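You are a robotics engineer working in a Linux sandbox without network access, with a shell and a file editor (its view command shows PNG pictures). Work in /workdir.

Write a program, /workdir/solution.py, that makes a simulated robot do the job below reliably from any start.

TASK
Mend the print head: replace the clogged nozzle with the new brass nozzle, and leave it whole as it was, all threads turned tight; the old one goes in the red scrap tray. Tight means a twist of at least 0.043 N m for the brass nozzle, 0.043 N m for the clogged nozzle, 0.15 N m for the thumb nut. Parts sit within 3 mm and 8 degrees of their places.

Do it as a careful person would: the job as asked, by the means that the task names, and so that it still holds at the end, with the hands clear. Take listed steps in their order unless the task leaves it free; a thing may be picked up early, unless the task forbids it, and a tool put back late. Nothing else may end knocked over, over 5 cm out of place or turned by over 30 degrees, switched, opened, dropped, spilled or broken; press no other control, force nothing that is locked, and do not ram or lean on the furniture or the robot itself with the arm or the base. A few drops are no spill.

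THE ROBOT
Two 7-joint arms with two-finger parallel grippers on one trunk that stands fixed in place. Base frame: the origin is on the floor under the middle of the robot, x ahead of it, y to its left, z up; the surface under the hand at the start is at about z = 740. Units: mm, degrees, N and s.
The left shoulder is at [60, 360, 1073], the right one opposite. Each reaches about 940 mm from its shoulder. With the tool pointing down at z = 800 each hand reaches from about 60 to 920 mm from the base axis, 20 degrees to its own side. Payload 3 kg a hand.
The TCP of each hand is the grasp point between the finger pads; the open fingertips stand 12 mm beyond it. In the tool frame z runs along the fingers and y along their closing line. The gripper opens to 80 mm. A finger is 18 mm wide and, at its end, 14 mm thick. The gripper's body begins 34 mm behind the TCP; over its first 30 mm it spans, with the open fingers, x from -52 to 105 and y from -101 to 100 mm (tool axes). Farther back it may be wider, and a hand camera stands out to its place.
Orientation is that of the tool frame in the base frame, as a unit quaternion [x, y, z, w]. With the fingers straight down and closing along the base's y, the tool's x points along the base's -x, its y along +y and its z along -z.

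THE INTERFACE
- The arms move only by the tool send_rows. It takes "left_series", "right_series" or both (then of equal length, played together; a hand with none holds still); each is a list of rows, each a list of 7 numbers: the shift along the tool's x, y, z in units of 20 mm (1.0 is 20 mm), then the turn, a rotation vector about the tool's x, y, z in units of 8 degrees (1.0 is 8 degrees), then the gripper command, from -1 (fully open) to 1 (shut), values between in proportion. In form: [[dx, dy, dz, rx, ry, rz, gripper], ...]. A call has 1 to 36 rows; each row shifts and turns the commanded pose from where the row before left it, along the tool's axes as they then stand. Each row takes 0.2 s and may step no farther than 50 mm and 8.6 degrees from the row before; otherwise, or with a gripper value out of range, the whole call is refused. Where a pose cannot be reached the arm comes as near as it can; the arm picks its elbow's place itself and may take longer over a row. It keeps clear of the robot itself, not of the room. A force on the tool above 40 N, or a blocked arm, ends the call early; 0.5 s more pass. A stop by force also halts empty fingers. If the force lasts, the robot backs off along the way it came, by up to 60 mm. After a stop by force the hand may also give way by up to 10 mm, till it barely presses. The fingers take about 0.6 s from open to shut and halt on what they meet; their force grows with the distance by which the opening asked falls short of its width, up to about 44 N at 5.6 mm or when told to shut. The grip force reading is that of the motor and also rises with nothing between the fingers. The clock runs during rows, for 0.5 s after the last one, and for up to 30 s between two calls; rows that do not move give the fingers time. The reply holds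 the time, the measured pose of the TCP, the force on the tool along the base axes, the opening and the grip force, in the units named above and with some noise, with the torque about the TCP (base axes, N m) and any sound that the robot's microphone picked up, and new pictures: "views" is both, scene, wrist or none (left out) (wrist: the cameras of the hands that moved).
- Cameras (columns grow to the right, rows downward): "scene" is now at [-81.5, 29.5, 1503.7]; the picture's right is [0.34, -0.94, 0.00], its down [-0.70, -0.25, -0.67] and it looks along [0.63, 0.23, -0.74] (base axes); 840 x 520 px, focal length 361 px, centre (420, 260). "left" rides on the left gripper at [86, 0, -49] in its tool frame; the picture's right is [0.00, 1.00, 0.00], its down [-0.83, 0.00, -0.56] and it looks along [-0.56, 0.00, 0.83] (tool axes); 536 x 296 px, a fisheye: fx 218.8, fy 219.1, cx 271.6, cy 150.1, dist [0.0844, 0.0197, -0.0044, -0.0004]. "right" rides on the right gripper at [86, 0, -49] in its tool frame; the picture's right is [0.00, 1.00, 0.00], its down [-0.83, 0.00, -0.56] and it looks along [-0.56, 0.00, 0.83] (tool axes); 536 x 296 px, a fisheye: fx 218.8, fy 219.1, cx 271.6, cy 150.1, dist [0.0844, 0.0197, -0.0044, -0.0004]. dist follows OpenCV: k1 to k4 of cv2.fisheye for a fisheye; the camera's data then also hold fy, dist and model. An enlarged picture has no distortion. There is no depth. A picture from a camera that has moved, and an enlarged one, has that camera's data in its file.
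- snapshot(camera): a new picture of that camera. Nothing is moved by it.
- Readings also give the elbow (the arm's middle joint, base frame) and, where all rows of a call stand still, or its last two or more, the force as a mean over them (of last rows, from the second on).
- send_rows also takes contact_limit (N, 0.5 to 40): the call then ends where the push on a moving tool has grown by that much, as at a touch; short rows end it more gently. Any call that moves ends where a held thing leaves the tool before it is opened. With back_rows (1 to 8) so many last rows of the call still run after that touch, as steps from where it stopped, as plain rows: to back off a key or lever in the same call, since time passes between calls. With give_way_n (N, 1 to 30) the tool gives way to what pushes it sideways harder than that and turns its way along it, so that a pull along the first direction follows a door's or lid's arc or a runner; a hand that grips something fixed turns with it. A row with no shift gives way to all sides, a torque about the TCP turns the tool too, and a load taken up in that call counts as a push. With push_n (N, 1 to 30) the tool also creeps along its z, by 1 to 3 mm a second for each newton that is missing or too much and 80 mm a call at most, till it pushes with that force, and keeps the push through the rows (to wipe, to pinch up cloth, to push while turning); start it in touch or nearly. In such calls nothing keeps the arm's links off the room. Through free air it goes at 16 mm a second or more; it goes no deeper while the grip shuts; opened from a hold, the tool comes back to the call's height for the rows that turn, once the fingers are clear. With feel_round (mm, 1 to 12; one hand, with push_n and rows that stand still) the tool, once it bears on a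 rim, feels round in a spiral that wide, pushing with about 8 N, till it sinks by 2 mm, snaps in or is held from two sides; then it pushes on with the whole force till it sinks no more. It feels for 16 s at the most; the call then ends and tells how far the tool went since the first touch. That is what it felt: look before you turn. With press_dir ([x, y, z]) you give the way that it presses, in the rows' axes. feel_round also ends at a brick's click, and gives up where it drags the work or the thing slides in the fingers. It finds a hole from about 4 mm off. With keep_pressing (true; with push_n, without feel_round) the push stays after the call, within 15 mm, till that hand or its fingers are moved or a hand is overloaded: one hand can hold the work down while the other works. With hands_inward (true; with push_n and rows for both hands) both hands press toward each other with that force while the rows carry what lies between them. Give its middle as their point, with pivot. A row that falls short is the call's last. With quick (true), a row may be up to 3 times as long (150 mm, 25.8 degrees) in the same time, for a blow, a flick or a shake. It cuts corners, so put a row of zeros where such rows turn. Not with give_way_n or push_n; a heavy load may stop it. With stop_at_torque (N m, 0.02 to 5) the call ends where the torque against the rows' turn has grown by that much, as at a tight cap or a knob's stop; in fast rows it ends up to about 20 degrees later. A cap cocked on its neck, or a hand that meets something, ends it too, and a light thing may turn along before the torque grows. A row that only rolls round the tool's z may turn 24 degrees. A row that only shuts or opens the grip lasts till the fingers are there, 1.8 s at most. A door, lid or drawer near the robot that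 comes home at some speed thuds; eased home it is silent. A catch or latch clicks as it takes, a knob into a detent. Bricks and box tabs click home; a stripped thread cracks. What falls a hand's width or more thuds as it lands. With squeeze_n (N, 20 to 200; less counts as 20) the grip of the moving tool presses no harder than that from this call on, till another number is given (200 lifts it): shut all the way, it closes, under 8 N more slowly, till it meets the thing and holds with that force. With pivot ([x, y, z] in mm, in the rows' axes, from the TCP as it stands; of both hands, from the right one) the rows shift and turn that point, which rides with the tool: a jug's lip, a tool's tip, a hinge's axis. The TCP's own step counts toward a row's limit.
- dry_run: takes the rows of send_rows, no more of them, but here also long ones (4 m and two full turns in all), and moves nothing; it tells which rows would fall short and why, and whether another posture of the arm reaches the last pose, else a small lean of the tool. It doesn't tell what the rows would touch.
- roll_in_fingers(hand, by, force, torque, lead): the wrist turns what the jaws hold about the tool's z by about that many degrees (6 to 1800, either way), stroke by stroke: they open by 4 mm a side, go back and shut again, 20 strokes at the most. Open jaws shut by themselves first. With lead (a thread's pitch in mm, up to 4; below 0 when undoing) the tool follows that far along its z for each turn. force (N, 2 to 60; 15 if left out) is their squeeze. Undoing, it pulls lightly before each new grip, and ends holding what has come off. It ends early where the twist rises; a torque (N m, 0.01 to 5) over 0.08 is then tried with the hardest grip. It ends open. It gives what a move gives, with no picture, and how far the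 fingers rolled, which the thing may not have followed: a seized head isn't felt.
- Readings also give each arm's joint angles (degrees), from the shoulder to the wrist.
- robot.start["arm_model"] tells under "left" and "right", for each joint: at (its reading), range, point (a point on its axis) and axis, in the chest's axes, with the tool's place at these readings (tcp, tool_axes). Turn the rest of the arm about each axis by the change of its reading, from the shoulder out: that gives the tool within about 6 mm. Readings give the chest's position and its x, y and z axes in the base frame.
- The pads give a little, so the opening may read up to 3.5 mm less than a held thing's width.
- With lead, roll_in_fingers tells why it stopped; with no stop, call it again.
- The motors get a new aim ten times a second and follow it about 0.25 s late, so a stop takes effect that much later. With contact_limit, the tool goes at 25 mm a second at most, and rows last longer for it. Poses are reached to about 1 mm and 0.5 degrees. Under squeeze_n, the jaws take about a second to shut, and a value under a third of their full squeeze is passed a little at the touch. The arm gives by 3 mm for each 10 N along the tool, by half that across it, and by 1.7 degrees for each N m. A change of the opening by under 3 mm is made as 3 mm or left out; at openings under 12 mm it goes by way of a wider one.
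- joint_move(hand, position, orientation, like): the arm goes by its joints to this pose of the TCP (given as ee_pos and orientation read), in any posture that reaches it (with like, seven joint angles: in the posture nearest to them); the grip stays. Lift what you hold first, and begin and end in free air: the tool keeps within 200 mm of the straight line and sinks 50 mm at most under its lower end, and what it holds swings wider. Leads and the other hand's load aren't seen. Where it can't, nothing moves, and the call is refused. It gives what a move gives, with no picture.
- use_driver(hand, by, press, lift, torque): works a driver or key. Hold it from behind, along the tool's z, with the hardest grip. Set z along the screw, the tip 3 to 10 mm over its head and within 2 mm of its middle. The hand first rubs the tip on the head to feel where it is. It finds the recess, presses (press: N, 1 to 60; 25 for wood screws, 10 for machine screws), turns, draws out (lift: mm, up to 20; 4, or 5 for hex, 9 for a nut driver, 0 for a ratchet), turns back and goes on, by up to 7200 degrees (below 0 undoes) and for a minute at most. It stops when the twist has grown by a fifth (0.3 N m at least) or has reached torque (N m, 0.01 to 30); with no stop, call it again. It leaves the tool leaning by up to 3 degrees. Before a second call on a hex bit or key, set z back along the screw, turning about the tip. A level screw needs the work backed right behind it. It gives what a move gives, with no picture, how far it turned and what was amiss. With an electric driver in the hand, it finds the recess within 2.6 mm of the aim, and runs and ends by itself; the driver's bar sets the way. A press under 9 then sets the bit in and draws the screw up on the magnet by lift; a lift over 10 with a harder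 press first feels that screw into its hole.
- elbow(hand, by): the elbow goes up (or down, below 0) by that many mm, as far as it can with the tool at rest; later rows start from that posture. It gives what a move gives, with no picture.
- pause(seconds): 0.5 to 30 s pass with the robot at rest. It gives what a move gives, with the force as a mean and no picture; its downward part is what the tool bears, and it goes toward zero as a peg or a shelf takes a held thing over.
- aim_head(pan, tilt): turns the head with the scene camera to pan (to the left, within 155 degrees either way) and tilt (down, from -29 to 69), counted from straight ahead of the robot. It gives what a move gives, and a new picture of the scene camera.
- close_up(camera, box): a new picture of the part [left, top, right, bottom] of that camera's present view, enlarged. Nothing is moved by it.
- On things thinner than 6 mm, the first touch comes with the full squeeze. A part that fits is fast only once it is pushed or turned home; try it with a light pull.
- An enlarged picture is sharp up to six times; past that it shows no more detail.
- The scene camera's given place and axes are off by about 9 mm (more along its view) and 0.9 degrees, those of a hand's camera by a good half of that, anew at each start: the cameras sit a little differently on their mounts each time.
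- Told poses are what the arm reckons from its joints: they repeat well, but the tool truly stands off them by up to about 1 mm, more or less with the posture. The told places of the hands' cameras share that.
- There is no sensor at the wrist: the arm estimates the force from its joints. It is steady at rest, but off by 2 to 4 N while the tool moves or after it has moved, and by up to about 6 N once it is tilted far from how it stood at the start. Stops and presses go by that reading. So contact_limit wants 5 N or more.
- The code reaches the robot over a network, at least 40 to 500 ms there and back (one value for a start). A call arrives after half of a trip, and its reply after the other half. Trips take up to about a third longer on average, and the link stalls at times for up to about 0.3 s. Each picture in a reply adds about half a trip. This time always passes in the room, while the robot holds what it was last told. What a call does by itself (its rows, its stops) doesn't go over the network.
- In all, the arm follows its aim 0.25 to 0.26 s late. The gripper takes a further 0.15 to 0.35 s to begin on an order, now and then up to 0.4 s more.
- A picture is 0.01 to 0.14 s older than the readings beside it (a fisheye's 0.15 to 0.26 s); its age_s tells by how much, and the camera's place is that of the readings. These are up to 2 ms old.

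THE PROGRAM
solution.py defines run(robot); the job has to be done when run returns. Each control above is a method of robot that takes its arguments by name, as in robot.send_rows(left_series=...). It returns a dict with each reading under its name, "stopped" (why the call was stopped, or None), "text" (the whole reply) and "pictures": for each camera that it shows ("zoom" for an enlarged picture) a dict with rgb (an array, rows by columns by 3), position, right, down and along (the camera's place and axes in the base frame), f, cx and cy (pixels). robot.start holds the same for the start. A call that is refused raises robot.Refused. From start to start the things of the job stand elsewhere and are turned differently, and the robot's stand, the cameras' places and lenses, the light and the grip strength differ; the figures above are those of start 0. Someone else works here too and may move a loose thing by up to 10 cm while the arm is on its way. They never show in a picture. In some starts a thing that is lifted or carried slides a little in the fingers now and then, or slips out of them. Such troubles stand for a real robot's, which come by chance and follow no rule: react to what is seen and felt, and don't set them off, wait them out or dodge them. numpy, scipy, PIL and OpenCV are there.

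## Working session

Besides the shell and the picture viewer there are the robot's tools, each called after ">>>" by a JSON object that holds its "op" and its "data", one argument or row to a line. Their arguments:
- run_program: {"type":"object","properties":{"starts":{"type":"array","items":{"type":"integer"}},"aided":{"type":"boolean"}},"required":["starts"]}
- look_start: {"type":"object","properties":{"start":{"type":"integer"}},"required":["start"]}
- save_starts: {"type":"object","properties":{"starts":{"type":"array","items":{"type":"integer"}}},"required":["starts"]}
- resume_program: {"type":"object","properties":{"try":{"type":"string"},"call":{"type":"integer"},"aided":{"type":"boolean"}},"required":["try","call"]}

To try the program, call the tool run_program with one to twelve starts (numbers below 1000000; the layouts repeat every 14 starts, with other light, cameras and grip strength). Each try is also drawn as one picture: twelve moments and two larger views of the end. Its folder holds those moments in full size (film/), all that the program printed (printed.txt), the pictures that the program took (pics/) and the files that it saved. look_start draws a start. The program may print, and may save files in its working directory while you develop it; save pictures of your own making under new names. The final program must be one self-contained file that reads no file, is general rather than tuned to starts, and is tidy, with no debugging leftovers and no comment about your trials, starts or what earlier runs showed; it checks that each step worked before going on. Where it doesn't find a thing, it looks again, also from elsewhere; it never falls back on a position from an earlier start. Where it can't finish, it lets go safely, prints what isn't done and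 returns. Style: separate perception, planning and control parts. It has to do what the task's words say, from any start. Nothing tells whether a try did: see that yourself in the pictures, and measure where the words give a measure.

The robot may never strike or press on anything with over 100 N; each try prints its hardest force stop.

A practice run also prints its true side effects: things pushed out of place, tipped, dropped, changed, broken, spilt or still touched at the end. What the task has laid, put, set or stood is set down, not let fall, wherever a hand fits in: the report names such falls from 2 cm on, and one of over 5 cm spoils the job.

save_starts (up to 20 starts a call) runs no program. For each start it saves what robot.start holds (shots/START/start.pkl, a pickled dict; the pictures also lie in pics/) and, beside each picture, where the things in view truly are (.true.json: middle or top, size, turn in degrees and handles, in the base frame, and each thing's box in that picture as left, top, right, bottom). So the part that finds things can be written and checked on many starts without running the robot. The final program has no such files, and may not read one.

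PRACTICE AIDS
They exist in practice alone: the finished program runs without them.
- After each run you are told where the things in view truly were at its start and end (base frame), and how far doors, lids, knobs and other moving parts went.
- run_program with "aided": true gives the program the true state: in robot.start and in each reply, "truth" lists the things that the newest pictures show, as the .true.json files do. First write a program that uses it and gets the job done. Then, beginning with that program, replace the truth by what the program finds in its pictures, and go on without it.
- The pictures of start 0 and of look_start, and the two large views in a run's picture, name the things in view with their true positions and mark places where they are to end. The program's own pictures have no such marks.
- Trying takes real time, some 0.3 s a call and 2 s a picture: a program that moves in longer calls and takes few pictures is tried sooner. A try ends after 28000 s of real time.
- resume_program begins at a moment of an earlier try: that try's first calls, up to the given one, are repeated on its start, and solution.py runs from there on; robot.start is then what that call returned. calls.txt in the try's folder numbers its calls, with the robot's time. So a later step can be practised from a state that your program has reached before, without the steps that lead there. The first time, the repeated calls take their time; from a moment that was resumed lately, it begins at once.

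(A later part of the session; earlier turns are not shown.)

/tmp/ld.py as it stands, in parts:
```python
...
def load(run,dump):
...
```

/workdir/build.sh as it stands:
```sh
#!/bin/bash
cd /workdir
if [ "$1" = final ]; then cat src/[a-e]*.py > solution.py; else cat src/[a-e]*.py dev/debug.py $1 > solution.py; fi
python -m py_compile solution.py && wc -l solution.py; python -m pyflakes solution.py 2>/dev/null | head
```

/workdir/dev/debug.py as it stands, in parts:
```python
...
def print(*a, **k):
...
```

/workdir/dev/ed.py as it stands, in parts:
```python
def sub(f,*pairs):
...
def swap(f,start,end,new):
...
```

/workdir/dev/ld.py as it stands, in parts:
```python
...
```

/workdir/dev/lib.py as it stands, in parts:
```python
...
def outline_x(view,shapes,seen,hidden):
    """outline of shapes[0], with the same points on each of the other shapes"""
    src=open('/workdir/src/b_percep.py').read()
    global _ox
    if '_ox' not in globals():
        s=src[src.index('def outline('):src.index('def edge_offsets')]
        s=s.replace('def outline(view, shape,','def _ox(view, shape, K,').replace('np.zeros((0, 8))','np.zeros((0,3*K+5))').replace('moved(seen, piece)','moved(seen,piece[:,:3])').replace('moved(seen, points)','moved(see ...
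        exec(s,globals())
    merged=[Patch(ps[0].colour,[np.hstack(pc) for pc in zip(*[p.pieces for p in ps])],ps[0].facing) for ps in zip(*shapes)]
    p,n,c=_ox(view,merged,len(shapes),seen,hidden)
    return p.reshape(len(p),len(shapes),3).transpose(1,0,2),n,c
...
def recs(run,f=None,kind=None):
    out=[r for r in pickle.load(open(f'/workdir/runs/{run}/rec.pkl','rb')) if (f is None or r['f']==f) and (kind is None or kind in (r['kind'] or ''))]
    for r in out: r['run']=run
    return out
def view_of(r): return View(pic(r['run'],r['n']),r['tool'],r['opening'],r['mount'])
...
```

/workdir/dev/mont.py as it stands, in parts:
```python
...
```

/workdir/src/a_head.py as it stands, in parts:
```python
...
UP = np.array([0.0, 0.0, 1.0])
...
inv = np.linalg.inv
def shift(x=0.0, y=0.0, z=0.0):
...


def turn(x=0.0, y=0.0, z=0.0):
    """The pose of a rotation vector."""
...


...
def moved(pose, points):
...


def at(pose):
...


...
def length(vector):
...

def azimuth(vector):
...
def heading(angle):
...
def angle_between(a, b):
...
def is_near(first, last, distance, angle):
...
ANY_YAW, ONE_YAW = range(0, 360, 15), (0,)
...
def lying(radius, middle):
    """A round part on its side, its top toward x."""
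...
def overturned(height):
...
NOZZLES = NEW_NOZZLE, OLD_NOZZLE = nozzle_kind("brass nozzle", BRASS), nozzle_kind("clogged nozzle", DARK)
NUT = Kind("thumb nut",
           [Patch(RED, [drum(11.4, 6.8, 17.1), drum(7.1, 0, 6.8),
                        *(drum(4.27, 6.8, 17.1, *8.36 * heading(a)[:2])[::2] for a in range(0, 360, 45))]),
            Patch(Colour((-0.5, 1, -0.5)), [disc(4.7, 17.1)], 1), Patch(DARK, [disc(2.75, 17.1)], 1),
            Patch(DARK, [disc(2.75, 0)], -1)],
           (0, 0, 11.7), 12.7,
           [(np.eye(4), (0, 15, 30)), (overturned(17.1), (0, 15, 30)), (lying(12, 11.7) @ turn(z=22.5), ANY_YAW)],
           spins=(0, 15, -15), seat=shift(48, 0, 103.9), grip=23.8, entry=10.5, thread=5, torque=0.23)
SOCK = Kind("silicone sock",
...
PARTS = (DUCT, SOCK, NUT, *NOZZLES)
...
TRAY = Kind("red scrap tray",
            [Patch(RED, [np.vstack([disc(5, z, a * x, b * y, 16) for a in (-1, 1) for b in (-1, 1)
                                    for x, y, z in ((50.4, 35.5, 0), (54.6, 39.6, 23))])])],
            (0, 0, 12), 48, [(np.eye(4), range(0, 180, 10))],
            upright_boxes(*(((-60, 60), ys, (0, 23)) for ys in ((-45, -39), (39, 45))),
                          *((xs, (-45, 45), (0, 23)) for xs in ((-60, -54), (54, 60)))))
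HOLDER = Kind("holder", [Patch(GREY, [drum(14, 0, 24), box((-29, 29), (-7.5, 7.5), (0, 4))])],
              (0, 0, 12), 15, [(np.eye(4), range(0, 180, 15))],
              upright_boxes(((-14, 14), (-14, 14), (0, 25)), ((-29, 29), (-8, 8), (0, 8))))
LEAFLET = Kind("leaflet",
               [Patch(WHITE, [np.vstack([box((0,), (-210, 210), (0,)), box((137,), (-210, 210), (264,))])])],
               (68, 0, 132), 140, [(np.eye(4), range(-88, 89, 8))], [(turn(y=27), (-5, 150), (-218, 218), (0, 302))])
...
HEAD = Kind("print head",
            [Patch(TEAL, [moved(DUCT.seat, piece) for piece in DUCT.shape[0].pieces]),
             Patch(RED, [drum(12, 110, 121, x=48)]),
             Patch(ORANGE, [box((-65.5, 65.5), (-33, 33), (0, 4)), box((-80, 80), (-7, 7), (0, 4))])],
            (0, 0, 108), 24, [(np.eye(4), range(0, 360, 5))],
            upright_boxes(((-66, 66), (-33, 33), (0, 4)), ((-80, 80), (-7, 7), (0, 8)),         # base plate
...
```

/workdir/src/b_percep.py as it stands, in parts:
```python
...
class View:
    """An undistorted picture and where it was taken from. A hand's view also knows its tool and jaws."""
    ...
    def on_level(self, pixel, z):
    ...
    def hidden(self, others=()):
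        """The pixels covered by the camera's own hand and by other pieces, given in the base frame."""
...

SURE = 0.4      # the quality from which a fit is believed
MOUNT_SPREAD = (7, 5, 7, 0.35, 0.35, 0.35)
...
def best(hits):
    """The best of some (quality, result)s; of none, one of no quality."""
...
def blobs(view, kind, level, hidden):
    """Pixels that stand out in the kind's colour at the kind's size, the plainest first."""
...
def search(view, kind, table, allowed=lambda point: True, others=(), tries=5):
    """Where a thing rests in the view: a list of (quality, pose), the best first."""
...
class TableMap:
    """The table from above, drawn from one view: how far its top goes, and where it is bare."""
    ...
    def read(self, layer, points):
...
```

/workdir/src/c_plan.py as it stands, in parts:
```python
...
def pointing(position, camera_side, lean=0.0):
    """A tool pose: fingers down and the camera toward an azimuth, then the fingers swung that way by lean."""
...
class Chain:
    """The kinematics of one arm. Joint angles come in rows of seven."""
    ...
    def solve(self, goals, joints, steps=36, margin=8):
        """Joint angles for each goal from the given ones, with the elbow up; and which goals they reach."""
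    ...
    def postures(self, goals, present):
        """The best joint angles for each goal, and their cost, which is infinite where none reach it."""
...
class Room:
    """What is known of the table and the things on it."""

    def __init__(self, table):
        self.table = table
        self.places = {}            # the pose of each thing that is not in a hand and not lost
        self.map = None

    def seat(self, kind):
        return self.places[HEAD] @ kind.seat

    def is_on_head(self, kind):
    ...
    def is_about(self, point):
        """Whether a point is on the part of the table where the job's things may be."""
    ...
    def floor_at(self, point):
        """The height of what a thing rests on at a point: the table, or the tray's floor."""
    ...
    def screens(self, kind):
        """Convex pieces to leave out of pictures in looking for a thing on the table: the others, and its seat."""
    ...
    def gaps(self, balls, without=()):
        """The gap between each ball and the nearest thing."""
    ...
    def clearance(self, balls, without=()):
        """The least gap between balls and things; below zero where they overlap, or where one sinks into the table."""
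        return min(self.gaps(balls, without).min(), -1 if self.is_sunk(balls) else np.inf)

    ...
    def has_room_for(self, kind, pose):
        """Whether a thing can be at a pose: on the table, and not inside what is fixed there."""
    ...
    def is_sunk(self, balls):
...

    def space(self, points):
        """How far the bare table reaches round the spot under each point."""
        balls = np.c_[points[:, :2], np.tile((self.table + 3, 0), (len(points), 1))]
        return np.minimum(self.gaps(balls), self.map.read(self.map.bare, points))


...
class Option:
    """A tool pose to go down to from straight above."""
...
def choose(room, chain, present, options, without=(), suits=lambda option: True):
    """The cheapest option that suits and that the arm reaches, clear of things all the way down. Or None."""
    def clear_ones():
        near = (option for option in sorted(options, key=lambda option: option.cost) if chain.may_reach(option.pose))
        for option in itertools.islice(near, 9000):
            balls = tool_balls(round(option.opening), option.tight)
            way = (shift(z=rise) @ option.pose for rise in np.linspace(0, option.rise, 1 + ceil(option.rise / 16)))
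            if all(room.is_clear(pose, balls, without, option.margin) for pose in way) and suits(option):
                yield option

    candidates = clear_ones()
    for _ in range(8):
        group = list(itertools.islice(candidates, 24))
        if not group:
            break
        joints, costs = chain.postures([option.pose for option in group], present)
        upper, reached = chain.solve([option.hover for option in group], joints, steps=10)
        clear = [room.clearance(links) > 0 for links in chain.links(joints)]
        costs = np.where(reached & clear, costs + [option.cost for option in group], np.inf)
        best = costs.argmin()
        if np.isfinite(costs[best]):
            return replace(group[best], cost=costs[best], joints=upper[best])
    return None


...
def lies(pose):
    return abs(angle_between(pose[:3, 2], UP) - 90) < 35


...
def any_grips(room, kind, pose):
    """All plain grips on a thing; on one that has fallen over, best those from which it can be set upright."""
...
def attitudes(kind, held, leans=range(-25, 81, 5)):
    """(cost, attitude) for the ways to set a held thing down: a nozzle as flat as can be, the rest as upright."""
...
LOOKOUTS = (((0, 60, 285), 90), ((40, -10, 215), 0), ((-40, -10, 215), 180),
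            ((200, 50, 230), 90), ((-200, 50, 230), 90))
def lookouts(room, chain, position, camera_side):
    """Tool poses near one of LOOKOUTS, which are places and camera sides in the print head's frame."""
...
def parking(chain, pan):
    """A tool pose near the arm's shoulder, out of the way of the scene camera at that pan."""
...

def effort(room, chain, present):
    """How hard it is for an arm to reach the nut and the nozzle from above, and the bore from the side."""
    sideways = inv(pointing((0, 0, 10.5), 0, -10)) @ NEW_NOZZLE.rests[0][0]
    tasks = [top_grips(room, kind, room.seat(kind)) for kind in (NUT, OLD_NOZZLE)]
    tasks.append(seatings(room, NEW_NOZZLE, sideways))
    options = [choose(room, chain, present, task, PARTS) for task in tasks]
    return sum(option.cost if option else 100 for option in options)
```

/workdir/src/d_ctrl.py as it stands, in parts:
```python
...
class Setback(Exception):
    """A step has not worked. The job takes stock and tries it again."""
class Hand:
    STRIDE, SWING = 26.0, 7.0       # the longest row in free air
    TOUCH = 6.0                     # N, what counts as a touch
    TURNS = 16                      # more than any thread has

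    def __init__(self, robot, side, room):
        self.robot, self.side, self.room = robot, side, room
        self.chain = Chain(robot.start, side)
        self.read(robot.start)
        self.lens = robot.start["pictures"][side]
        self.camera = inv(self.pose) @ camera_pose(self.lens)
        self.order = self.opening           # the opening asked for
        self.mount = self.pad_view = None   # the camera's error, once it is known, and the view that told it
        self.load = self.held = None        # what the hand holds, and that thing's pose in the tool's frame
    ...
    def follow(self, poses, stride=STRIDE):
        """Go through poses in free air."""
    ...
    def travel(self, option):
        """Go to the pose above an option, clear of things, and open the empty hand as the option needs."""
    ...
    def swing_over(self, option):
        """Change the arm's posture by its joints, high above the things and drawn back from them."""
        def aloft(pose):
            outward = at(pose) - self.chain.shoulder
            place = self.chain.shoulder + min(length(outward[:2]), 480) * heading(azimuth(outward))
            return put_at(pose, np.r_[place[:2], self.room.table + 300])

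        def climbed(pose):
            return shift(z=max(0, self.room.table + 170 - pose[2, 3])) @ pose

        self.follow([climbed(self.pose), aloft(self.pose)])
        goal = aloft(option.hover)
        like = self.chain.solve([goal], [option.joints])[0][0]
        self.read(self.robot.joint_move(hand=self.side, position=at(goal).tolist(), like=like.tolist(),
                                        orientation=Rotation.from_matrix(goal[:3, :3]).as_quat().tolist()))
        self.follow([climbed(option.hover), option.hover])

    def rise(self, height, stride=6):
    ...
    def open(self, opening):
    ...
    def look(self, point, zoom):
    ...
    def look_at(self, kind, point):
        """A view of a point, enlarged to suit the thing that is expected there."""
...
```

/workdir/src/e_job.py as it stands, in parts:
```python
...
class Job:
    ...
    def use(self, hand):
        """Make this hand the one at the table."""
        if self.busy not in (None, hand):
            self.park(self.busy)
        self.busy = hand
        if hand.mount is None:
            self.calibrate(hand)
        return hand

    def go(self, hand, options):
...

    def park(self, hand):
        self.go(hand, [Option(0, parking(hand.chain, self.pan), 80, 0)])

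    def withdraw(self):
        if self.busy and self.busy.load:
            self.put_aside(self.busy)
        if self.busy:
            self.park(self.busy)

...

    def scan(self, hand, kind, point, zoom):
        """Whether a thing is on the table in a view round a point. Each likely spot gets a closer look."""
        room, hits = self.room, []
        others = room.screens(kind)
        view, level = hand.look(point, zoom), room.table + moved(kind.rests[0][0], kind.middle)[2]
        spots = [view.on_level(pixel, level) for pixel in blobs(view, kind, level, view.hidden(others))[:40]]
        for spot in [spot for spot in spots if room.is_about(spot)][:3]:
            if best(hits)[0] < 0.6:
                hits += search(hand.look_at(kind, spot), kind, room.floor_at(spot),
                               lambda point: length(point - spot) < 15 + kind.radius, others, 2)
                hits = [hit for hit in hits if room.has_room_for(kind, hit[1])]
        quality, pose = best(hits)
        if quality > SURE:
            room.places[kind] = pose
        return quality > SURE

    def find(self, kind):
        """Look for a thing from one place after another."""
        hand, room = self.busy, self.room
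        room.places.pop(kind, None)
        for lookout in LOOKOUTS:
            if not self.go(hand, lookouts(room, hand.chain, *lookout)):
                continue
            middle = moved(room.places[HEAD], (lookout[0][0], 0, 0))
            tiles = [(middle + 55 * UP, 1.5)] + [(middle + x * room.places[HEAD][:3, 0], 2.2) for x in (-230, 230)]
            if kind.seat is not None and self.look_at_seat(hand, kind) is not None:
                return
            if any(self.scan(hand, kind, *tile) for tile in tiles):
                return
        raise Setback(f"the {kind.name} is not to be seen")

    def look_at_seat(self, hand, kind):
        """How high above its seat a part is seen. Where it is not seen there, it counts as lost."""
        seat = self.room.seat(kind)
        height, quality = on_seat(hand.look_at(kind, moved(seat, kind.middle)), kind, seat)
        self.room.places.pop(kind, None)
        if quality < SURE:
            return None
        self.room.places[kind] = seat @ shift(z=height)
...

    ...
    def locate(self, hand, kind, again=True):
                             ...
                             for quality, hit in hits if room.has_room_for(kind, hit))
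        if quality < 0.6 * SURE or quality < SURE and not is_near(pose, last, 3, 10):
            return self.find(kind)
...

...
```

```bash
cd /workdir && cat dev/ed.py && grep -n 'is_sunk\|self.pan\|parking' src/*.py && grep -h 'located' runs/03[5-9]*/trace.txt runs/040*/trace.txt | awk '{print $NF}' | sort | uniq -c | sort -rn | head -20; cat dev/mkres.py; cat dev/off.json
```

```text
def sub(f,*pairs):
    f='/workdir/src/'+f.removesuffix('.py')+'.py' if '/' not in f else f
    s=open(f).read()
    for a,b in zip(pairs[::2],pairs[1::2]):
        assert s.count(a)==1,(f,a,s.count(a)); s=s.replace(a,b)
    open(f,'w').write(s)
def swap(f,start,end,new):
    f='/workdir/src/'+f.removesuffix('.py')+'.py' if '/' not in f else f
    s=open(f).read(); assert s.count(start)==1,(start,s.count(start)); i=s.index(start); j=s.index(end,i+1) if end else len(s)
    open(f,'w').write(s[:i]+new+s[j:])
src/c_plan.py:196:        return min(self.gaps(balls, without).min(), -1 if self.is_sunk(balls) else np.inf)
src/c_plan.py:208:    def is_sunk(self, balls):
src/c_plan.py:434:        if room.is_sunk(carried(tool, body_balls())):
src/c_plan.py:478:def parking(chain, pan):
src/e_job.py:18:        self.pan, self.tilt = robot.start["head pan, tilt"]
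src/e_job.py:70:        self.go(hand, [Option(0, parking(hand.chain, self.pan), 80, 0)])
src/e_job.py:81:        for pan in self.pan + np.array((0, -35, 35, -70, 70)):
src/e_job.py:82:            self.pan = float(np.clip(pan, -120, 120))
src/e_job.py:85:            picture = self.robot.aim_head(pan=self.pan, tilt=self.tilt)["pictures"]["scene"]
    444 0
    340 90
      7 180
      2 89
      1 53
"""mkres.py run dumpfile 'code' -> dev/res.py: resume harness"""
import sys,pickle,base64,zlib,numpy as np
run,dump,code=sys.argv[1:4]; s=int(run.split('start')[1])
d=pickle.load(open(f'/workdir/runs/{run}/{dump}','rb')); st=pickle.load(open(f'/workdir/runs/{run}/start.pkl','rb'))
import json
st['pictures']={}
for side in ('left','right'):
    p=json.load(open(f'/workdir/runs/{run}/pics/000_{side}.json')); p={k:np.array(v) if isinstance(v,list) else v for k,v in p.items()}; p['rgb']=np.zeros((296,536,3),'uint8'); st['pictures'][side]=p
blob=base64.b64encode(zlib.compress(pickle.dumps((d,st)))).decode()
open('/workdir/dev/res.py','w').write(f'''
def _run(robot):
    import base64, zlib
    d, st = pickle.loads(zlib.decompress(base64.b64decode("{blob}")))
    now, robot.start = robot.start, st
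    job = Job(robot); room = job.room; K = {{k.name: k for k in (NEW_NOZZLE, OLD_NOZZLE, NUT, SOCK, DUCT, TRAY, HOLDER, LEAFLET, HEAD)}}
    room.table = d['table']; room.places = {{K[a]: b for a, b in d['places'].items()}}; room.map = TableMap.__new__(TableMap); vars(room.map).update(d['map'])
    for h in job.hands:
        x = d['hands'][h.side]; h.read(now); h.mount = x['mount']; h.load = K.get(x['load']); h.held = x['held']; h.order = 0 if h.load else h.opening
    job.hands.sort(key=lambda h: list(d['hands']).index(h.side)); job.busy = min(job.hands, key=lambda h: length(at(h.pose) - at(room.places[HEAD])))
    {code}
''')
{"031_start9":224,"033_start54":300,"034_start54":263}
```

```bash
cd /workdir && cat > /tmp/e.py <<'E'
exec(open('/workdir/dev/ed.py').read())
sub('a_head','''           [(np.eye(4), (0, 15, 30)), (overturned(17.1), (0, 15, 30)), (lying(12, 11.7) @ turn(z=22.5), ANY_YAW)],
''','''           [(np.eye(4), (0, 15, 30)), (overturned(17.1), (0, 15, 30)), (lying(12, 11.7) @ turn(z=22.5), ANY_YAW),
            (shift(z=5.8) @ turn(y=54) @ turn(z=22.5), ANY_YAW)],       # the last: on its collar and two lobes
''')
sub('c_plan',
'''    """What is known of the table and the things on it."""
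''','''    """What is known of the table and the things on it."""
    SPAN = 560.0    # how far to each side of the print head the arms go; walls and furniture may stand beyond
''',
'''"""The least gap between balls and things; below zero where they overlap, or where one sinks into the table."""
        return min(self.gaps(balls, without).min(), -1 if self.is_sunk(balls) else np.inf)''',
'''"""The least gap between balls and things; below zero where they overlap, or where one is out of bounds."""
        strays = self.is_sunk(balls) or self.is_astray(balls)
        return min(self.gaps(balls, without).min(), -1 if strays else np.inf)''',
'''    def space(self, points):''','''    def is_astray(self, balls):
        if HEAD not in self.places:
            return False
        return np.max(np.abs(moved(inv(self.places[HEAD]), balls[:, :3])[:, 0]) + balls[:, 3]) > self.SPAN

    def space(self, points):''',
'''    return abs(angle_between(pose[:3, 2], UP) - 90) < 35''','''    return abs(angle_between(pose[:3, 2], UP) - 90) < 45''')
swap('c_plan','def parking(chain, pan):','def effort(','''def drawn_back(chain, bearing, distance):
    """A tool pose high above the things, at a bearing and a distance from the arm's shoulder."""
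    return pointing(chain.shoulder + distance * heading(bearing) + 27 * UP, bearing + 180)


''')
sub('d_ctrl','''        goal = aloft(option.hover)
        like = self.chain.solve([goal], [option.joints])[0][0]
        self.read(self.robot.joint_move(hand=self.side, position=at(goal).tolist(), like=like.tolist(),
                                        orientation=Rotation.from_matrix(goal[:3, :3]).as_quat().tolist()))
        self.follow([climbed(option.hover), option.hover])
''','''        self.move_joints(aloft(option.hover), option.joints)
        self.follow([climbed(option.hover), option.hover])

    def move_joints(self, goal, like):
        like = self.chain.solve([goal], [like])[0][0]
        reply = self.robot.joint_move(hand=self.side, position=at(goal).tolist(), like=like.tolist(),
                                      orientation=Rotation.from_matrix(goal[:3, :3]).as_quat().tolist())
        self.read(reply)
        if reply["stopped"]:
            raise Setback(f"the {self.side} arm was stopped: {reply['stopped']}")

    def park(self, swing=0):
        """Fold the arm, swung to the left by an angle. The last of the way is by the joints: rows swing the elbow out."""
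        if self.pose[2, 3] < self.room.table + 280:
            halfway = drawn_back(self.chain, azimuth(at(self.pose) - self.chain.shoulder), 480)
            self.travel(Option(0, halfway, 80, 0, self.chain.postures([halfway], self.joints)[0][0]))
        goal = drawn_back(self.chain, swing, 310)
        if not is_near(self.pose, goal, 10, 3):
            self.move_joints(goal, self.FOLDED)
''',
'''    TURNS = 16                      # more than any thread has
''','''    TURNS = 16                      # more than any thread has
    FOLDED = (0, -45, 0, 150, 0, 75, 0)
''')
sub('e_job','''        self.pan, self.tilt = robot.start["head pan, tilt"]
''','',
'            self.park(self.busy)\n        self.busy = hand','            self.busy.park()\n        self.busy = hand',
'''    def park(self, hand):
        self.go(hand, [Option(0, parking(hand.chain, self.pan), 80, 0)])

''','',
'''        if self.busy:
            self.park(self.busy)''','''        if self.busy:
            self.busy.park()''',
'''        for pan in self.pan + np.array((0, -35, 35, -70, 70)):
            self.pan = float(np.clip(pan, -120, 120))
            for hand in self.hands:
                self.park(hand)
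            picture = self.robot.aim_head(pan=self.pan, tilt=self.tilt)["pictures"]["scene"]
''','''        """Look for the print head; where the camera looks past a hand, once more with that hand swung aside."""
        first_pan, tilt = self.robot.start["head pan, tilt"]
        for pan, swing in itertools.product(np.clip(first_pan + np.array((0, -35, 35, -70, 70)), -120, 120), (0, 30)):
            for hand in self.hands:
                outward = np.sign(hand.chain.shoulder[1])
                hand.park(outward * swing if outward * pan > 15 else 0)
            picture = self.robot.aim_head(pan=float(pan), tilt=tilt)["pictures"]["scene"]
''')
swap('e_job','    def scan(self','    def look_at_seat','''    def scan(self, hand, kind, point, zoom):
        """The best (quality, pose) of a thing on the table in a view round a point. Likely spots get a closer look."""
        room, hits = self.room, []
        others = room.screens(kind)
        view, level = hand.look(point, zoom), room.table + moved(kind.rests[0][0], kind.middle)[2]
        spots = [view.on_level(pixel, level) for pixel in blobs(view, kind, level, view.hidden(others))[:40]]
        for spot in [spot for spot in spots if room.is_about(spot)][:3]:
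            if best(hits)[0] < 0.6:
                hits += search(hand.look_at(kind, spot), kind, room.floor_at(spot),
                               lambda point: length(point - spot) < 15 + kind.radius, others, 2)
                hits = [hit for hit in hits if room.has_room_for(kind, hit[1])]
        return best(hits)

    def find(self, kind):
        """Look for a thing from one place after another. If no view is sure of it, the likeliest one is believed."""
        hand, room, hits = self.busy, self.room, []
        room.places.pop(kind, None)
        for lookout in LOOKOUTS:
            if best(hits)[0] > SURE or not self.go(hand, lookouts(room, hand.chain, *lookout)):
                continue
            if kind.seat is not None and self.look_at_seat(hand, kind) is not None:
                return
            for aside, height, zoom in ((0, 55, 1.5), (-230, 0, 2.2), (230, 0, 2.2)):
                if best(hits)[0] <= SURE:
                    hits.append(self.scan(hand, kind, moved(room.places[HEAD], (lookout[0][0] + aside, 0, height)), zoom))
        quality, pose = best(hits)
        if quality < LIKELY:
            raise Setback(f"the {kind.name} is not to be seen")
        room.places[kind] = pose

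''')
sub('e_job','if quality < 0.6 * SURE or','if quality < LIKELY or')
sub('b_percep','SURE = 0.4      # the quality from which a fit is believed','SURE, LIKELY = 0.4, 0.25    # the qualities from which a fit is believed: by itself, and for want of a better one')
E
python /tmp/e.py && ./build.sh && awk 'length>120{print FILENAME": "FNR}' src/*.py; grep -n 'search pic.*nut' runs/040_start104/trace.txt | head -8 | cut -c1-200; cat dev/lib.py | head -60
```

```text
1948 solution.py
src/d_ctrl.py: 119
src/e_job.py: 195
527: 333  826.4    = search pic334 nut 740.82 <lambda> .. 2 -> ((0.33 [582.9  18.4 752.8]z[ 95 -32   0]y71) (0.27 [591.4  16.3 740.8]z[  0   0 100]y52) (0.26 [592.3  16.9 757.9]z[   0    0 -100]y53) (
529: 334  826.4    = search pic335 nut 744.82 <lambda> .. 2 -> ((0.00 [675.6 140.1 744.8]z[  0   0 100]y61) (0.00 [684.  137.1 744.8]z[  0   0 100]y46) (0.00 [683.1 139.6 761.9]z[   0    0 -100]y76) (
531: 335  826.4    = search pic336 nut 744.82 <lambda> .. 2 -> ((0.00 [596.6 145.6 744.8]z[  0   0 100]y86) (0.00 [595.3 152.5 744.8]z[  0   0 100]y71) (0.00 [587.8 147.5 761.9]z[   0    0 -100]y86) (
537: 338  826.4    = search pic339 nut 740.82 <lambda> .. 2 -> ((0.32 [582.8  18.5 752.8]z[ 94 -33   0]y71) (0.29 [578.3  17.8 752.8]z[ 98 -18   0]y80) (0.27 [592.3  16.9 757.9]z[   0    0 -100]y53) (
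539: 339  826.4    = search pic340 nut 744.82 <lambda> .. 2 -> ((0.00 [587.  143.2 744.8]z[  0   0 100]y100) (0.00 [594.3 154.4 744.8]z[  0   0 100]y85) (0.00 [585.3 146.9 761.9]z[   0    0 -100]y100)
541: 340  826.4    = search pic341 nut 744.82 <lambda> .. 2 -> ((0.00 [671.5 137.2 744.8]z[  0   0 100]y47) (0.00 [678.  142.9 744.8]z[  0   0 100]y76) (0.00 [683.6 139.7 761.9]z[   0    0 -100]y76) (
551: 346  836.4    = search pic347 nut 740.82 <lambda> .. 2 -> ((0.36 [589.8  15.2 740.8]z[  0   0 100]y-132) (0.35 [589.9  15.1 740.8]z[  0   0 100]y-95) (0.32 [587.5  12.4 757.9]z[   0    0 -100]y-9
553: 347  836.4    = search pic348 nut 744.82 <lambda> .. 2 -> ((0.00 [614.7 128.6 744.8]z[  0   0 100]y174) (0.00 [610.8 126.9 744.8]z[  0   0 100]y-171) (0.00 [613.1 128.6 761.9]z[   0    0 -100]y17
import pickle,sys,glob,json,os
sys.path.insert(0,'/workdir/dev')
from mont import mont
for _f in sorted(glob.glob('/workdir/src/[a-c]*.py')): exec(compile(open(_f).read(),_f,'exec'))
np.set_printoptions(precision=2,suppress=True,linewidth=180)
def mkpose(p,q):
    T=np.eye(4); T[:3,:3]=Rotation.from_quat(q).as_matrix(); T[:3,3]=p; return T
def draw(sights,values,img=None,k=1):
    out={}
    for s in sights:
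        im=out.setdefault(id(s.view),cv2.resize(((s.view.rgb[...,::-1]/255.)**0.7*255).astype('uint8'),None,fx=k,fy=k,interpolation=cv2.INTER_CUBIC))
        p,n,c,_=outline(s.view,s.shape,s.seen(values),s.hidden)
        if len(p)==0: continue
        px=s.view.pixels(moved(s.seen(values),p)); o,st=edge_offsets(s.view,px,n,c,3)
        for q,oo,ss in zip(px,o,st):
            cv2.circle(im,tuple(np.round(((q+.5)*k-.5)*8).astype(int)),6,(0,255,0) if abs(oo)<1.6 and ss>0.07 else (255,0,255),-1,cv2.LINE_AA,3)
    return list(out.values())
STARTS=[0,1,2,3,4,5,7,8,9,10,11,12]
def data(s): return pickle.load(open(f'/workdir/runs/013_start{s}/data.pkl','rb'))
def outline_x(view,shapes,seen,hidden):
    """outline of shapes[0], with the same points on each of the other shapes"""
    src=open('/workdir/src/b_percep.py').read()
    global _ox
    if '_ox' not in globals():
        s=src[src.index('def outline('):src.index('def edge_offsets')]
        s=s.replace('def outline(view, shape,','def _ox(view, shape, K,').replace('np.zeros((0, 8))','np.zeros((0,3*K+5))').replace('moved(seen, piece)','moved(seen,piece[:,:3])').replace('moved(seen, points)','moved(seen,points[:,:3])').replace('[3, 5]','[3*K,3*K+2]')
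        exec(s,globals())
    merged=[Patch(ps[0].colour,[np.hstack(pc) for pc in zip(*[p.pieces for p in ps])],ps[0].facing) for ps in zip(*shapes)]
    p,n,c=_ox(view,merged,len(shapes),seen,hidden)
    return p.reshape(len(p),len(shapes),3).transpose(1,0,2),n,c
def bundle(P,keys,groups,reach=4,sig=1.0):
    """groups: list of dict(m=values, sp=spreads, sights=fn(P,m)->list of Sight). One Gauss-Newton step on shape and poses."""
    K=len(keys); A=np.eye(K)/sig**2; b=np.zeros(K); keep=[]; tot=[]
    Ps=[P]+[{**P,k:P[k]+0.02} for k in keys]
    for g in groups:
        m=g['m']; sp=np.array(g['sp'],float); fr=np.flatnonzero(sp)
        SS=g['sights'](P,m); shp=[g['shapes'](p) for p in Ps]; Js=[];Jm=[];r=[];w=[]
        for i,s in enumerate(SS):
            p,n,c=outline_x(s.view,[x[i] for x in shp],s.seen(m),s.hidden)
            if p.shape[1]<5: continue
            f=lambda pts,mm: np.sum(s.view.pixels(moved(s.seen(mm),pts))*n,1)
            o,st=edge_offsets(s.view,s.view.pixels(moved(s.seen(m),p[0])),n,c,reach); b0=f(p[0],m)
            Js.append(np.array([f(x,m)-b0 for x in p[1:]]).T/0.02); Jm.append(np.array([f(p[0],m+0.02*np.eye(len(m))[k])-b0 for k in fr]).T/0.02)
            r.append(-o); w.append(np.clip((st-.04)/.12,0,1)/(1+(o/(reach/3))**2)**2/4)
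        Js,Jm,r,w=map(np.concatenate,(Js,Jm,r,w)); tot.append(np.abs(r))
        Amm=Jm.T@(w[:,None]*Jm)+np.diag(sp[fr]**-2); Asm=Js.T@(w[:,None]*Jm); bm=Jm.T@(w*r)+m[fr]/sp[fr]**2
        A+=Js.T@(w[:,None]*Js)-Asm@np.linalg.solve(Amm,Asm.T); b+=Js.T@(w*r)-Asm@np.linalg.solve(Amm,bm); keep.append((Amm,Asm,bm,fr))
    ds=-np.linalg.solve(A,b)
    for g,(Amm,Asm,bm,fr) in zip(groups,keep): g['m'][fr]-=np.linalg.solve(Amm,bm+Asm.T@ds)
    return {**P,**{k:P[k]+d for k,d in zip(keys,ds)}},np.median(np.concatenate(tot))
def fmt(P): return ' '.join(f'{k}={v:.2f}' for k,v in P.items())
def wire(view,pieces,T=np.eye(4),im=None,k=1,col=(0,255,0)):
    if im is None: im=cv2.resize(((view.rgb[...,::-1]/255.)**0.6*255).astype('uint8'),None,fx=k,fy=k,interpolation=cv2.INTER_CUBIC)
    for pc in pieces:
        px=np.round(((view.project(moved(T,pc))+.5)*k-.5)*8).astype(np.int32)
        if len(pc)==8:
            for i in range(8):
                for b in (1,2,4):
                    if not i&b: cv2.line(im,tuple(px[i]),tuple(px[i|b]),col,1,cv2.LINE_AA,3)
        else: cv2.polylines(im,[cv2.convexHull(px)],True,col,1,cv2.LINE_AA,3)
```

```bash
cd /workdir && cat > /tmp/e.py <<'E'
exec(open('/workdir/dev/ed.py').read())
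sub('c_plan',
'''"""The least gap between balls and things; below zero where they overlap, or where one is out of bounds."""
        strays = self.is_sunk(balls) or self.is_astray(balls)
        return min(self.gaps(balls, without).min(), -1 if strays else np.inf)''',
'''"""The least gap between balls and things; below zero where they overlap, or where one sinks into the table."""
        return min(self.gaps(balls, without).min(), -1 if self.is_sunk(balls) else np.inf)''',
'''    def is_astray(self, balls):
        if HEAD not in self.places:
            return False
        return np.max(np.abs(moved(inv(self.places[HEAD]), balls[:, :3])[:, 0]) + balls[:, 3]) > self.SPAN
''','''    def is_within_span(self, balls):
        return np.max(np.abs(moved(inv(self.places[HEAD]), balls[:, :3])[:, 0]) + balls[:, 3]) < self.SPAN
''',
'clear = [room.clearance(links) > 0 for links','clear = [room.clearance(links) > 0 and room.is_within_span(links) for links',
"SPAN = 560.0    # how far to each side of the print head the arms go;","SPAN = 570.0    # how far to each side of the print head the arms work;")
sub('d_ctrl','''"""Fold the arm, swung to the left by an angle. The last of the way is by the joints: rows swing the elbow out."""''',
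'''"""Fold the arm, swung to the left by an angle. The last part goes by the joints: rows swing the elbow out."""''')
sub('e_job','''                if best(hits)[0] <= SURE:
                    hits.append(self.scan(hand, kind, moved(room.places[HEAD], (lookout[0][0] + aside, 0, height)), zoom))
''','''                point = moved(room.places[HEAD], (lookout[0][0] + aside, 0, height))
                if best(hits)[0] <= SURE:
                    hits.append(self.scan(hand, kind, point, zoom))
''')
E
python /tmp/e.py && ./build.sh; cat > /tmp/a.py <<'E'
exec(open('/workdir/dev/ld.py').read())
import json,glob
from PIL import Image
np.set_printoptions(precision=1,suppress=True,linewidth=200)
run='040_start104'
d,st,room=load(run,'dump_324_setback.pkl')
rec=pickle.load(open(f'/workdir/runs/{run}/rec.pkl','rb'))
def view(r):
    f=glob.glob(f'/workdir/runs/{run}/pics/{r["n"]-1:03d}_zoom*.json') or glob.glob(f'/workdir/runs/{run}/pics/{r["n"]:03d}_zoom*.json')
    f=glob.glob(f'/workdir/runs/{run}/pics/{r["n"]:03d}_zoom*.json')
    p=json.load(open(f[0])); p={k:np.array(v) if isinstance(v,list) else v for k,v in p.items()}; p['rgb']=np.array(Image.open(f[0].replace('.json','.png')).convert('RGB'))
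    return View(p,r['tool'],r['opening'],r['mount'])
k=0
for r in rec:
    if r['f']=='search' and r['kind']=='thumb nut' and r['n']>324 and r['res'] and r['res'][0][0]>0.1:
        v=view(r); spot=np.array([589,17,750.])
        h=search(v,NUT,room.table,lambda p:length(p-spot)<30,room.screens(NUT),2)
        print(r['n'],[(round(q,2),moved(p,(0,0,8.5)),round(angle_between(p[:3,2],UP)),round(azimuth(p[:3,2]))) for q,p in h[:3]]); k+=1
        if k>6: break
pose=h[0][1]; room.places[NUT]=pose
for side in ('left','right'):
    ch=Chain(st,side); o=choose(room,ch,d['hands'][side]['joints'],any_grips(room,NUT,pose),[NUT])
    held=inv(o.pose)@pose
    print(side,o.cost,at(o.pose),o.pose[:3,2]*100,'axis in tool',held[:3,2]*100,at(held),[round(c,1) for c,_ in attitudes(NUT,held)])
E
python /tmp/a.py
```

```text
1946 solution.pyTraceback (most recent call last):
  File "/tmp/a.py", line 16, in <module>
    v=view(r); spot=np.array([589,17,750.])
  File "/tmp/a.py", line 11, in view
    p=json.load(open(f[0])); p={k:np.array(v) if isinstance(v,list) else v for k,v in p.items()}; p['rgb']=np.array(Image.open(f[0].replace('.json','.png')).convert('RGB'))
                     ~^^^
IndexError: list index out of range
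```

```bash
cd /workdir && cat dev/show.py; ls runs/040_start104/pics | sed -n '60,80p'
```

```text
exec(open('/workdir/dev/lib.py').read())
# show.py run:n ... [R=mm]
def crop(im,v,p,r):
    c=v.project(p).astype(int); im=cv2.copyMakeBorder(im,r+400,r+400,r+400,r+400,0); return im[c[1]+400:c[1]+400+2*r,c[0]+400:c[0]+400+2*r].copy()
ims=[]; R=30
for a in sys.argv[1:]:
    if a.startswith('R='): R=float(a[2:]); continue
    run,ns=a.split(':')
    for n in ns.split(','):
        r=[r for r in recs(run) if r['n']==int(n)][0]; v=view_of(r); k=KINDS[r['kind']]
        if r['f']=='search': q,pose=r['res'][0]
        elif r['f']=='locate': q,pose=refine(v,k,r['res'])[0],r['res']
        elif r['f']=='in_hand': q,pose=float(r['res'][1]),jaws(v,k)@r['res'][0]
        else: q,pose=r['res'][1],r['arg'][0]@shift(z=r['res'][0])
        p=moved(pose,k.middle); rr=int(R*v.focal/length(p-at(v.eye))); im=cv2.resize(crop(overlay(v,k,pose),v,p,rr),(310,310),interpolation=cv2.INTER_CUBIC)
        cv2.putText(im,f"{run[9:]}/{n} {r['f'][:4]} {q:.2f}",(3,22),0,0.7,(255,255,0),2); ims.append(im)
mont(ims,'/workdir/pics/m.png',5,310)
228_zoom.png
247_zoom.json
247_zoom.png
285_zoom.json
285_zoom.png
288_zoom.json
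288_zoom.png
297_zoom.json
297_zoom.png
302_zoom.json
302_zoom.png
315_zoom.json
315_zoom.png
319_zoom.json
319_zoom.png
326_zoom.json
326_zoom.png
332_zoom.json
332_zoom.png
346_zoom.json
346_zoom.png
```

```bash
cd /workdir && sed -n '60,200p' dev/lib.py | grep -A8 'def view_of\|def recs'; ls runs/040_start104/pics | grep json | tr '\n' ' '; sed -i 's/^def view(r):/def view_old(r):/' /tmp/a.py; sed -i "s#^k=0#import os\ndef view(r):\n    f=f'/workdir/runs/{run}/pics/{r[\"n\"]-1:03d}_zoom.json'\n    if not os.path.exists(f): return None\n    p=json.load(open(f)); p={k:np.array(v) if isinstance(v,list) else v for k,v in p.items()}; p['rgb']=np.array(Image.open(f.replace('.json','.png')).convert('RGB'))\n    return View(p,r['tool'],r['opening'],r['mount'])\nk=0#; s#v=view(r); spot#v=view(r)\n        if v is None: continue\n        spot#" /tmp/a.py; python /tmp/a.py
```

```text
def recs(run,f=None,kind=None):
    out=[r for r in pickle.load(open(f'/workdir/runs/{run}/rec.pkl','rb')) if (f is None or r['f']==f) and (kind is None or kind in (r['kind'] or ''))]
    for r in out: r['run']=run
    return out
def view_of(r): return View(pic(r['run'],r['n']),r['tool'],r['opening'],r['mount'])
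def overlay(v,kind,pose,text='',others=()):
    im=draw([Sight(v,kind.shape,lambda _: inv(v.eye)@pose,v.hidden(others))],None)[0]
    cv2.putText(im,text,(3,22),0,0.7,(255,255,0),2); return im
def jaws(v,kind): return v.tool@np.diag([1,min(1,v.opening/(2*kind.radius)) if kind is SOCK else 1,1,1])
Room.pieces=lambda self,without=(): [moved(pose, box(*spans)) for pose, spans in self.solids(without)]
000_left.json 000_right.json 000_scene.json 010_scene.json 011_zoom.json 017_zoom.json 018_zoom.json 023_zoom.json 028_zoom.json 036_zoom.json 041_zoom.json 046_zoom.json 054_zoom.json 055_zoom.json 056_zoom.json 057_zoom.json 058_zoom.json 110_zoom.json 115_zoom.json 135_zoom.json 139_zoom.json 153_zoom.json 160_zoom.json 201_zoom.json 204_zoom.json 205_zoom.json 212_zoom.json 217_zoom.json 222_zoom.json 228_zoom.json 247_zoom.json 285_zoom.json 288_zoom.json 297_zoom.json 302_zoom.json 315_zoom.json 319_zoom.json 326_zoom.json 332_zoom.json 346_zoom.json 350_zoom.json 359_zoom.json 366_zoom.json 367_zoom.json 368_zoom.json 369_zoom.json 370_zoom.json 371_zoom.json 372_zoom.json 373_zoom.json 374_zoom.json 375_zoom.json 376_zoom.json 377_zoom.json 381_zoom.json 382_zoom.json 383_zoom.json 384_zoom.json 385_zoom.json 386_zoom.json 387_zoom.json 388_zoom.json 389_zoom.json 390_zoom.json 391_zoom.json 398_zoom.json 399_zoom.json 400_zoom.json 401_zoom.json 402_zoom.json 403_zoom.json 404_zoom.json 405_zoom.json 406_zoom.json 407_zoom.json 408_zoom.json 412_zoom.json 415_zoom.json 416_zoom.json 417_zoom.json 418_zoom.json 419_zoom.json 421_zoom.json 422_zoom.json 423_zoom.json 424_zoom.json 425_zoom.json 429_zoom.json 430_zoom.json 431_zoom.json 432_zoom.json 433_zoom.json 434_zoom.json 435_zoom.json 436_zoom.json 437_zoom.json 438_zoom.json 439_zoom.json 446_zoom.json 447_zoom.json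 448_zoom.json 449_zoom.json 450_zoom.json 451_zoom.json 452_zoom.json 453_zoom.json 454_zoom.json 455_zoom.json 456_zoom.json 463_zoom.json 464_zoom.json 465_zoom.json 466_zoom.json 467_zoom.json 468_zoom.json 469_zoom.json 470_zoom.json 471_zoom.json 472_zoom.json 473_zoom.json 474_zoom.json 475_zoom.json 479_zoom.json 480_zoom.json 481_zoom.json 482_zoom.json 484_zoom.json 485_zoom.json 486_zoom.json 487_zoom.json 488_zoom.json 489_zoom.json 490_zoom.json 496_zoom.json 497_zoom.json 498_zoom.json 499_zoom.json 500_zoom.json 501_zoom.json 502_zoom.json 503_zoom.json 504_zoom.json 505_zoom.json 506_zoom.json 507_zoom.json 510_zoom.json 511_zoom.json 512_zoom.json 513_zoom.json 514_zoom.json 515_zoom.json 516_zoom.json 517_zoom.json 518_zoom.json 519_zoom.json 520_zoom.json 527_zoom.json 528_zoom.json 529_zoom.json 530_zoom.json 531_zoom.json 536_zoom.json 540_zoom.json 541_zoom.json 542_zoom.json 543_zoom.json 544_zoom.json 545_zoom.json 547_zoom.json 548_zoom.json 549_zoom.json 550_zoom.json 555_zoom.json 556_zoom.json 557_zoom.json 558_zoom.json 559_zoom.json 560_zoom.json 561_zoom.json 562_zoom.json 563_zoom.json 564_zoom.json 565_zoom.json 568_zoom.json 569_zoom.json 570_zoom.json 571_zoom.json 572_zoom.json 573_zoom.json 574_zoom.json 575_zoom.json 576_zoom.json 577_zoom.json 578_zoom.json 583_zoom.json 586_zoom.json 587_zoom.json 588_zoom.json 589_zoom.json 590_zoom.json 591_zoom.json 592_zoom.json 593_zoom.json 594_zoom.json 595_zoom.json 598_zoom.json 599_zoom.json 600_zoom.json 601_zoom.json 602_zoom.json 603_zoom.json 604_zoom.json 605_zoom.json 606_zoom.json 607_zoom.json 608_zoom.json 616_zoom.json 617_zoom.json 618_zoom.json 619_zoom.json 620_zoom.json 621_zoom.json 622_zoom.json 623_zoom.json 624_zoom.json 625_zoom.json 626_zoom.json 631_zoom.json 632_zoom.json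 633_zoom.json 634_zoom.json 635_zoom.json 636_zoom.json 637_zoom.json 638_zoom.json 639_zoom.json 640_zoom.json 641_zoom.json 642_zoom.json 643_zoom.json 647_zoom.json 648_zoom.json 649_zoom.json 650_zoom.json 651_zoom.json 652_zoom.json 653_zoom.json 654_zoom.json 655_zoom.json 656_zoom.json 657_zoom.json 662_zoom.json 663_zoom.json 664_zoom.json 665_zoom.json 666_zoom.json 667_zoom.json 668_zoom.json 669_zoom.json 670_zoom.json 671_zoom.json 672_zoom.json 673_zoom.json 677_zoom.json 678_zoom.json 679_zoom.json 680_zoom.json 681_zoom.json 682_zoom.json 683_zoom.json 684_zoom.json 685_zoom.json 686_zoom.json 687_zoom.json 691_zoom.json 692_zoom.json 693_zoom.json 694_zoom.json 695_zoom.json 696_zoom.json 697_zoom.json 698_zoom.json 699_zoom.json 700_zoom.json 701_zoom.json 705_zoom.json 706_zoom.json 707_zoom.json 708_zoom.json 709_zoom.json 710_zoom.json 711_zoom.json 712_zoom.json 713_zoom.json 714_zoom.json 715_zoom.json 716_zoom.json 717_zoom.json 721_zoom.json 722_zoom.json 723_zoom.json 724_zoom.json 725_zoom.json 726_zoom.json 727_zoom.json 728_zoom.json 729_zoom.json 730_zoom.json 731_zoom.json 737_zoom.json 738_zoom.json 739_zoom.json 740_zoom.json 741_zoom.json 742_zoom.json 743_zoom.json 744_zoom.json 745_zoom.json 746_zoom.json 747_zoom.json 748_zoom.json 751_zoom.json 752_zoom.json 753_zoom.json 754_zoom.json 755_zoom.json 756_zoom.json 757_zoom.json 758_zoom.json 759_zoom.json 760_zoom.json 761_zoom.json 764_zoom.json 765_zoom.json 766_zoom.json 767_zoom.json 768_zoom.json 772_zoom.json 775_zoom.json 776_zoom.json 777_zoom.json 778_zoom.json 779_zoom.json 780_zoom.json 781_zoom.json 782_zoom.json 783_zoom.json 784_zoom.json 790_zoom.json 791_zoom.json 792_zoom.json 793_zoom.json 794_zoom.json 795_zoom.json 796_zoom.json 797_zoom.json 798_zoom.json 799_zoom.json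 800_zoom.json 803_zoom.json 804_zoom.json 805_zoom.json 806_zoom.json 807_zoom.json 808_zoom.json 809_zoom.json 810_zoom.json 811_zoom.json 812_zoom.json 813_zoom.json 821_zoom.json 822_zoom.json 823_zoom.json 824_zoom.json 825_zoom.json 826_zoom.json 827_zoom.json 828_zoom.json 829_zoom.json 830_zoom.json 831_zoom.json 832_zoom.json 833_zoom.json 840_zoom.json 841_zoom.json 842_zoom.json 843_zoom.json 844_zoom.json 845_zoom.json 846_zoom.json 847_zoom.json 848_zoom.json 849_zoom.json 850_zoom.json 854_zoom.json 855_zoom.json 856_zoom.json 857_zoom.json 858_zoom.json 859_zoom.json 860_zoom.json 861_zoom.json 862_zoom.json 863_zoom.json 864_zoom.json 865_zoom.json 868_zoom.json 869_zoom.json 870_zoom.json 871_zoom.json 872_zoom.json 873_zoom.json 874_zoom.json 875_zoom.json 876_zoom.json 877_zoom.json 878_zoom.json 881_zoom.json 882_zoom.json 883_zoom.json 884_zoom.json 885_zoom.json 886_zoom.json 887_zoom.json 888_zoom.json 889_zoom.json 890_zoom.json 891_zoom.json 898_zoom.json 899_zoom.json 900_zoom.json 901_zoom.json 902_zoom.json 903_zoom.json 904_zoom.json 905_zoom.json 906_zoom.json 907_zoom.json 908_zoom.json 909_zoom.json 910_zoom.json 917_zoom.json 918_zoom.json 919_zoom.json 920_zoom.json 921_zoom.json 922_zoom.json 923_zoom.json 924_zoom.json 925_zoom.json 926_zoom.json 927_zoom.json 934_zoom.json 935_zoom.json 347 []
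351 []
370 []
376 []
386 []
400 []
417 []Traceback (most recent call last):
  File "/tmp/a.py", line 28, in <module>
    pose=h[0][1]; room.places[NUT]=pose
         ~^^^
IndexError: list index out of range
```

```bash
cd /workdir && grep -A8 '^def pic' dev/lib.py; cat > /tmp/a.py <<'E'
exec(open('/workdir/dev/lib.py').read())
run='040_start104'
d=pickle.load(open(f'/workdir/runs/{run}/dump_324_setback.pkl','rb')); st=pickle.load(open(f'/workdir/runs/{run}/start.pkl','rb'))
K={k.name:k for k in (*PARTS,TRAY,HOLDER,LEAFLET,HEAD)}
room=Room(d['table']); room.places={K[a]:b for a,b in d['places'].items()}; room.map=TableMap.__new__(TableMap); vars(room.map).update(d['map'])
k=0
for r in recs(run,'search','nut'):
    if r['n']>324 and r['res'] and r['res'][0][0]>0.1:
        try: v=view_of(r)
        except Exception as e: continue
        spot=np.array([589,17,750.])
        h=search(v,NUT,room.table,lambda p:length(p-spot)<30,room.screens(NUT),2)
        print(r['n'],[(round(q,2),moved(p,(0,0,8.5)),round(angle_between(p[:3,2],UP)),round(azimuth(p[:3,2]))) for q,p in h[:3]]); k+=1
        if h: pose=h[0][1]
        if k>6: break
room.places[NUT]=pose
for side in ('left','right'):
    ch=Chain(st,side); o=choose(room,ch,d['hands'][side]['joints'],any_grips(room,NUT,pose),[NUT])
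    held=inv(o.pose)@pose
    print(side,o.cost,at(o.pose),o.pose[:3,2]*100,'axis in tool',held[:3,2]*100,at(held),[round(c,1) for c,_ in attitudes(NUT,held)])
E
python /tmp/a.py
```

```text
def pic(run,n):
    cl=[int(l.split()[0]) for l in open(f'/workdir/runs/{run}/calls.txt') if l.split()[-1]=='close_up']
    cl=[c for c in cl if c>=OFF.get(run,0)]; fs=sorted(glob.glob(f"/workdir/runs/{run}/pics/*_zoom.png"),key=lambda f:int(os.path.basename(f).split('_')[0]))
    f=fs[cl.index(n-1+OFF.get(run,0))]; p=json.load(open(f[:-4]+'.json')); p={k:np.array(v) if isinstance(v,list) else v for k,v in p.items()}
    p['rgb']=cv2.imread(f)[...,::-1].copy(); return p
def recs(run,f=None,kind=None):
    out=[r for r in pickle.load(open(f'/workdir/runs/{run}/rec.pkl','rb')) if (f is None or r['f']==f) and (kind is None or kind in (r['kind'] or ''))]
    for r in out: r['run']=run
    return out
334 [(np.float64(0.58), array([589.13,  16.11, 751.62]), 54, -14), (np.float64(0.56), array([589.13,  16.1 , 751.61]), 54, -14), (np.float64(0.33), array([590.91,  15.65, 752.83]), 90, -19)]
339 [(np.float64(0.56), array([589.19,  16.27, 751.61]), 54, -14), (np.float64(0.55), array([589.19,  16.28, 751.6 ]), 54, -14), (np.float64(0.32), array([590.87,  15.66, 752.82]), 90, -19)]
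347 [(np.float64(0.38), array([588.05,  15.6 , 751.62]), 54, -14), (np.float64(0.38), array([588.05,  15.6 , 751.62]), 54, -14), (np.float64(0.36), array([589.79,  15.19, 749.31]), 0, 98)]
351 [(np.float64(0.41), array([587.98,  15.71, 751.62]), 54, -14), (np.float64(0.4), array([587.97,  15.72, 751.62]), 54, -14), (np.float64(0.36), array([589.81,  15.07, 749.33]), 0, 7)]
353 [(np.float64(0.4), array([588.  ,  15.74, 751.61]), 54, -12), (np.float64(0.4), array([587.98,  15.72, 751.62]), 54, -13), (np.float64(0.34), array([589.83,  15.31, 749.31]), 0, 117)]
364 [(np.float64(0.46), array([590.38,  18.48, 751.63]), 54, -47), (np.float64(0.38), array([591.95,  16.62, 749.35]), 0, -108), (np.float64(0.36), array([591.98,  16.67, 749.37]), 0, -76)]
370 [(np.float64(0.42), array([591.92,  16.58, 749.36]), 0, -110), (np.float64(0.4), array([591.88,  16.51, 749.36]), 0, -121), (np.float64(0.39), array([590.37,  18.65, 751.64]), 54, -45)]
left 0.07096494554826761 [591.91  16.58 759.66] [   0.    0. -100.] axis in tool [  -0.     -0.01 -100.  ] [ 0.   0.  18.8] [0.0]
right 0.5014095911521588 [591.91  16.58 759.66] [  -0.    0. -100.] axis in tool [   0.01   -0.01 -100.  ] [-0.   0.  18.8] [0.0]
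```

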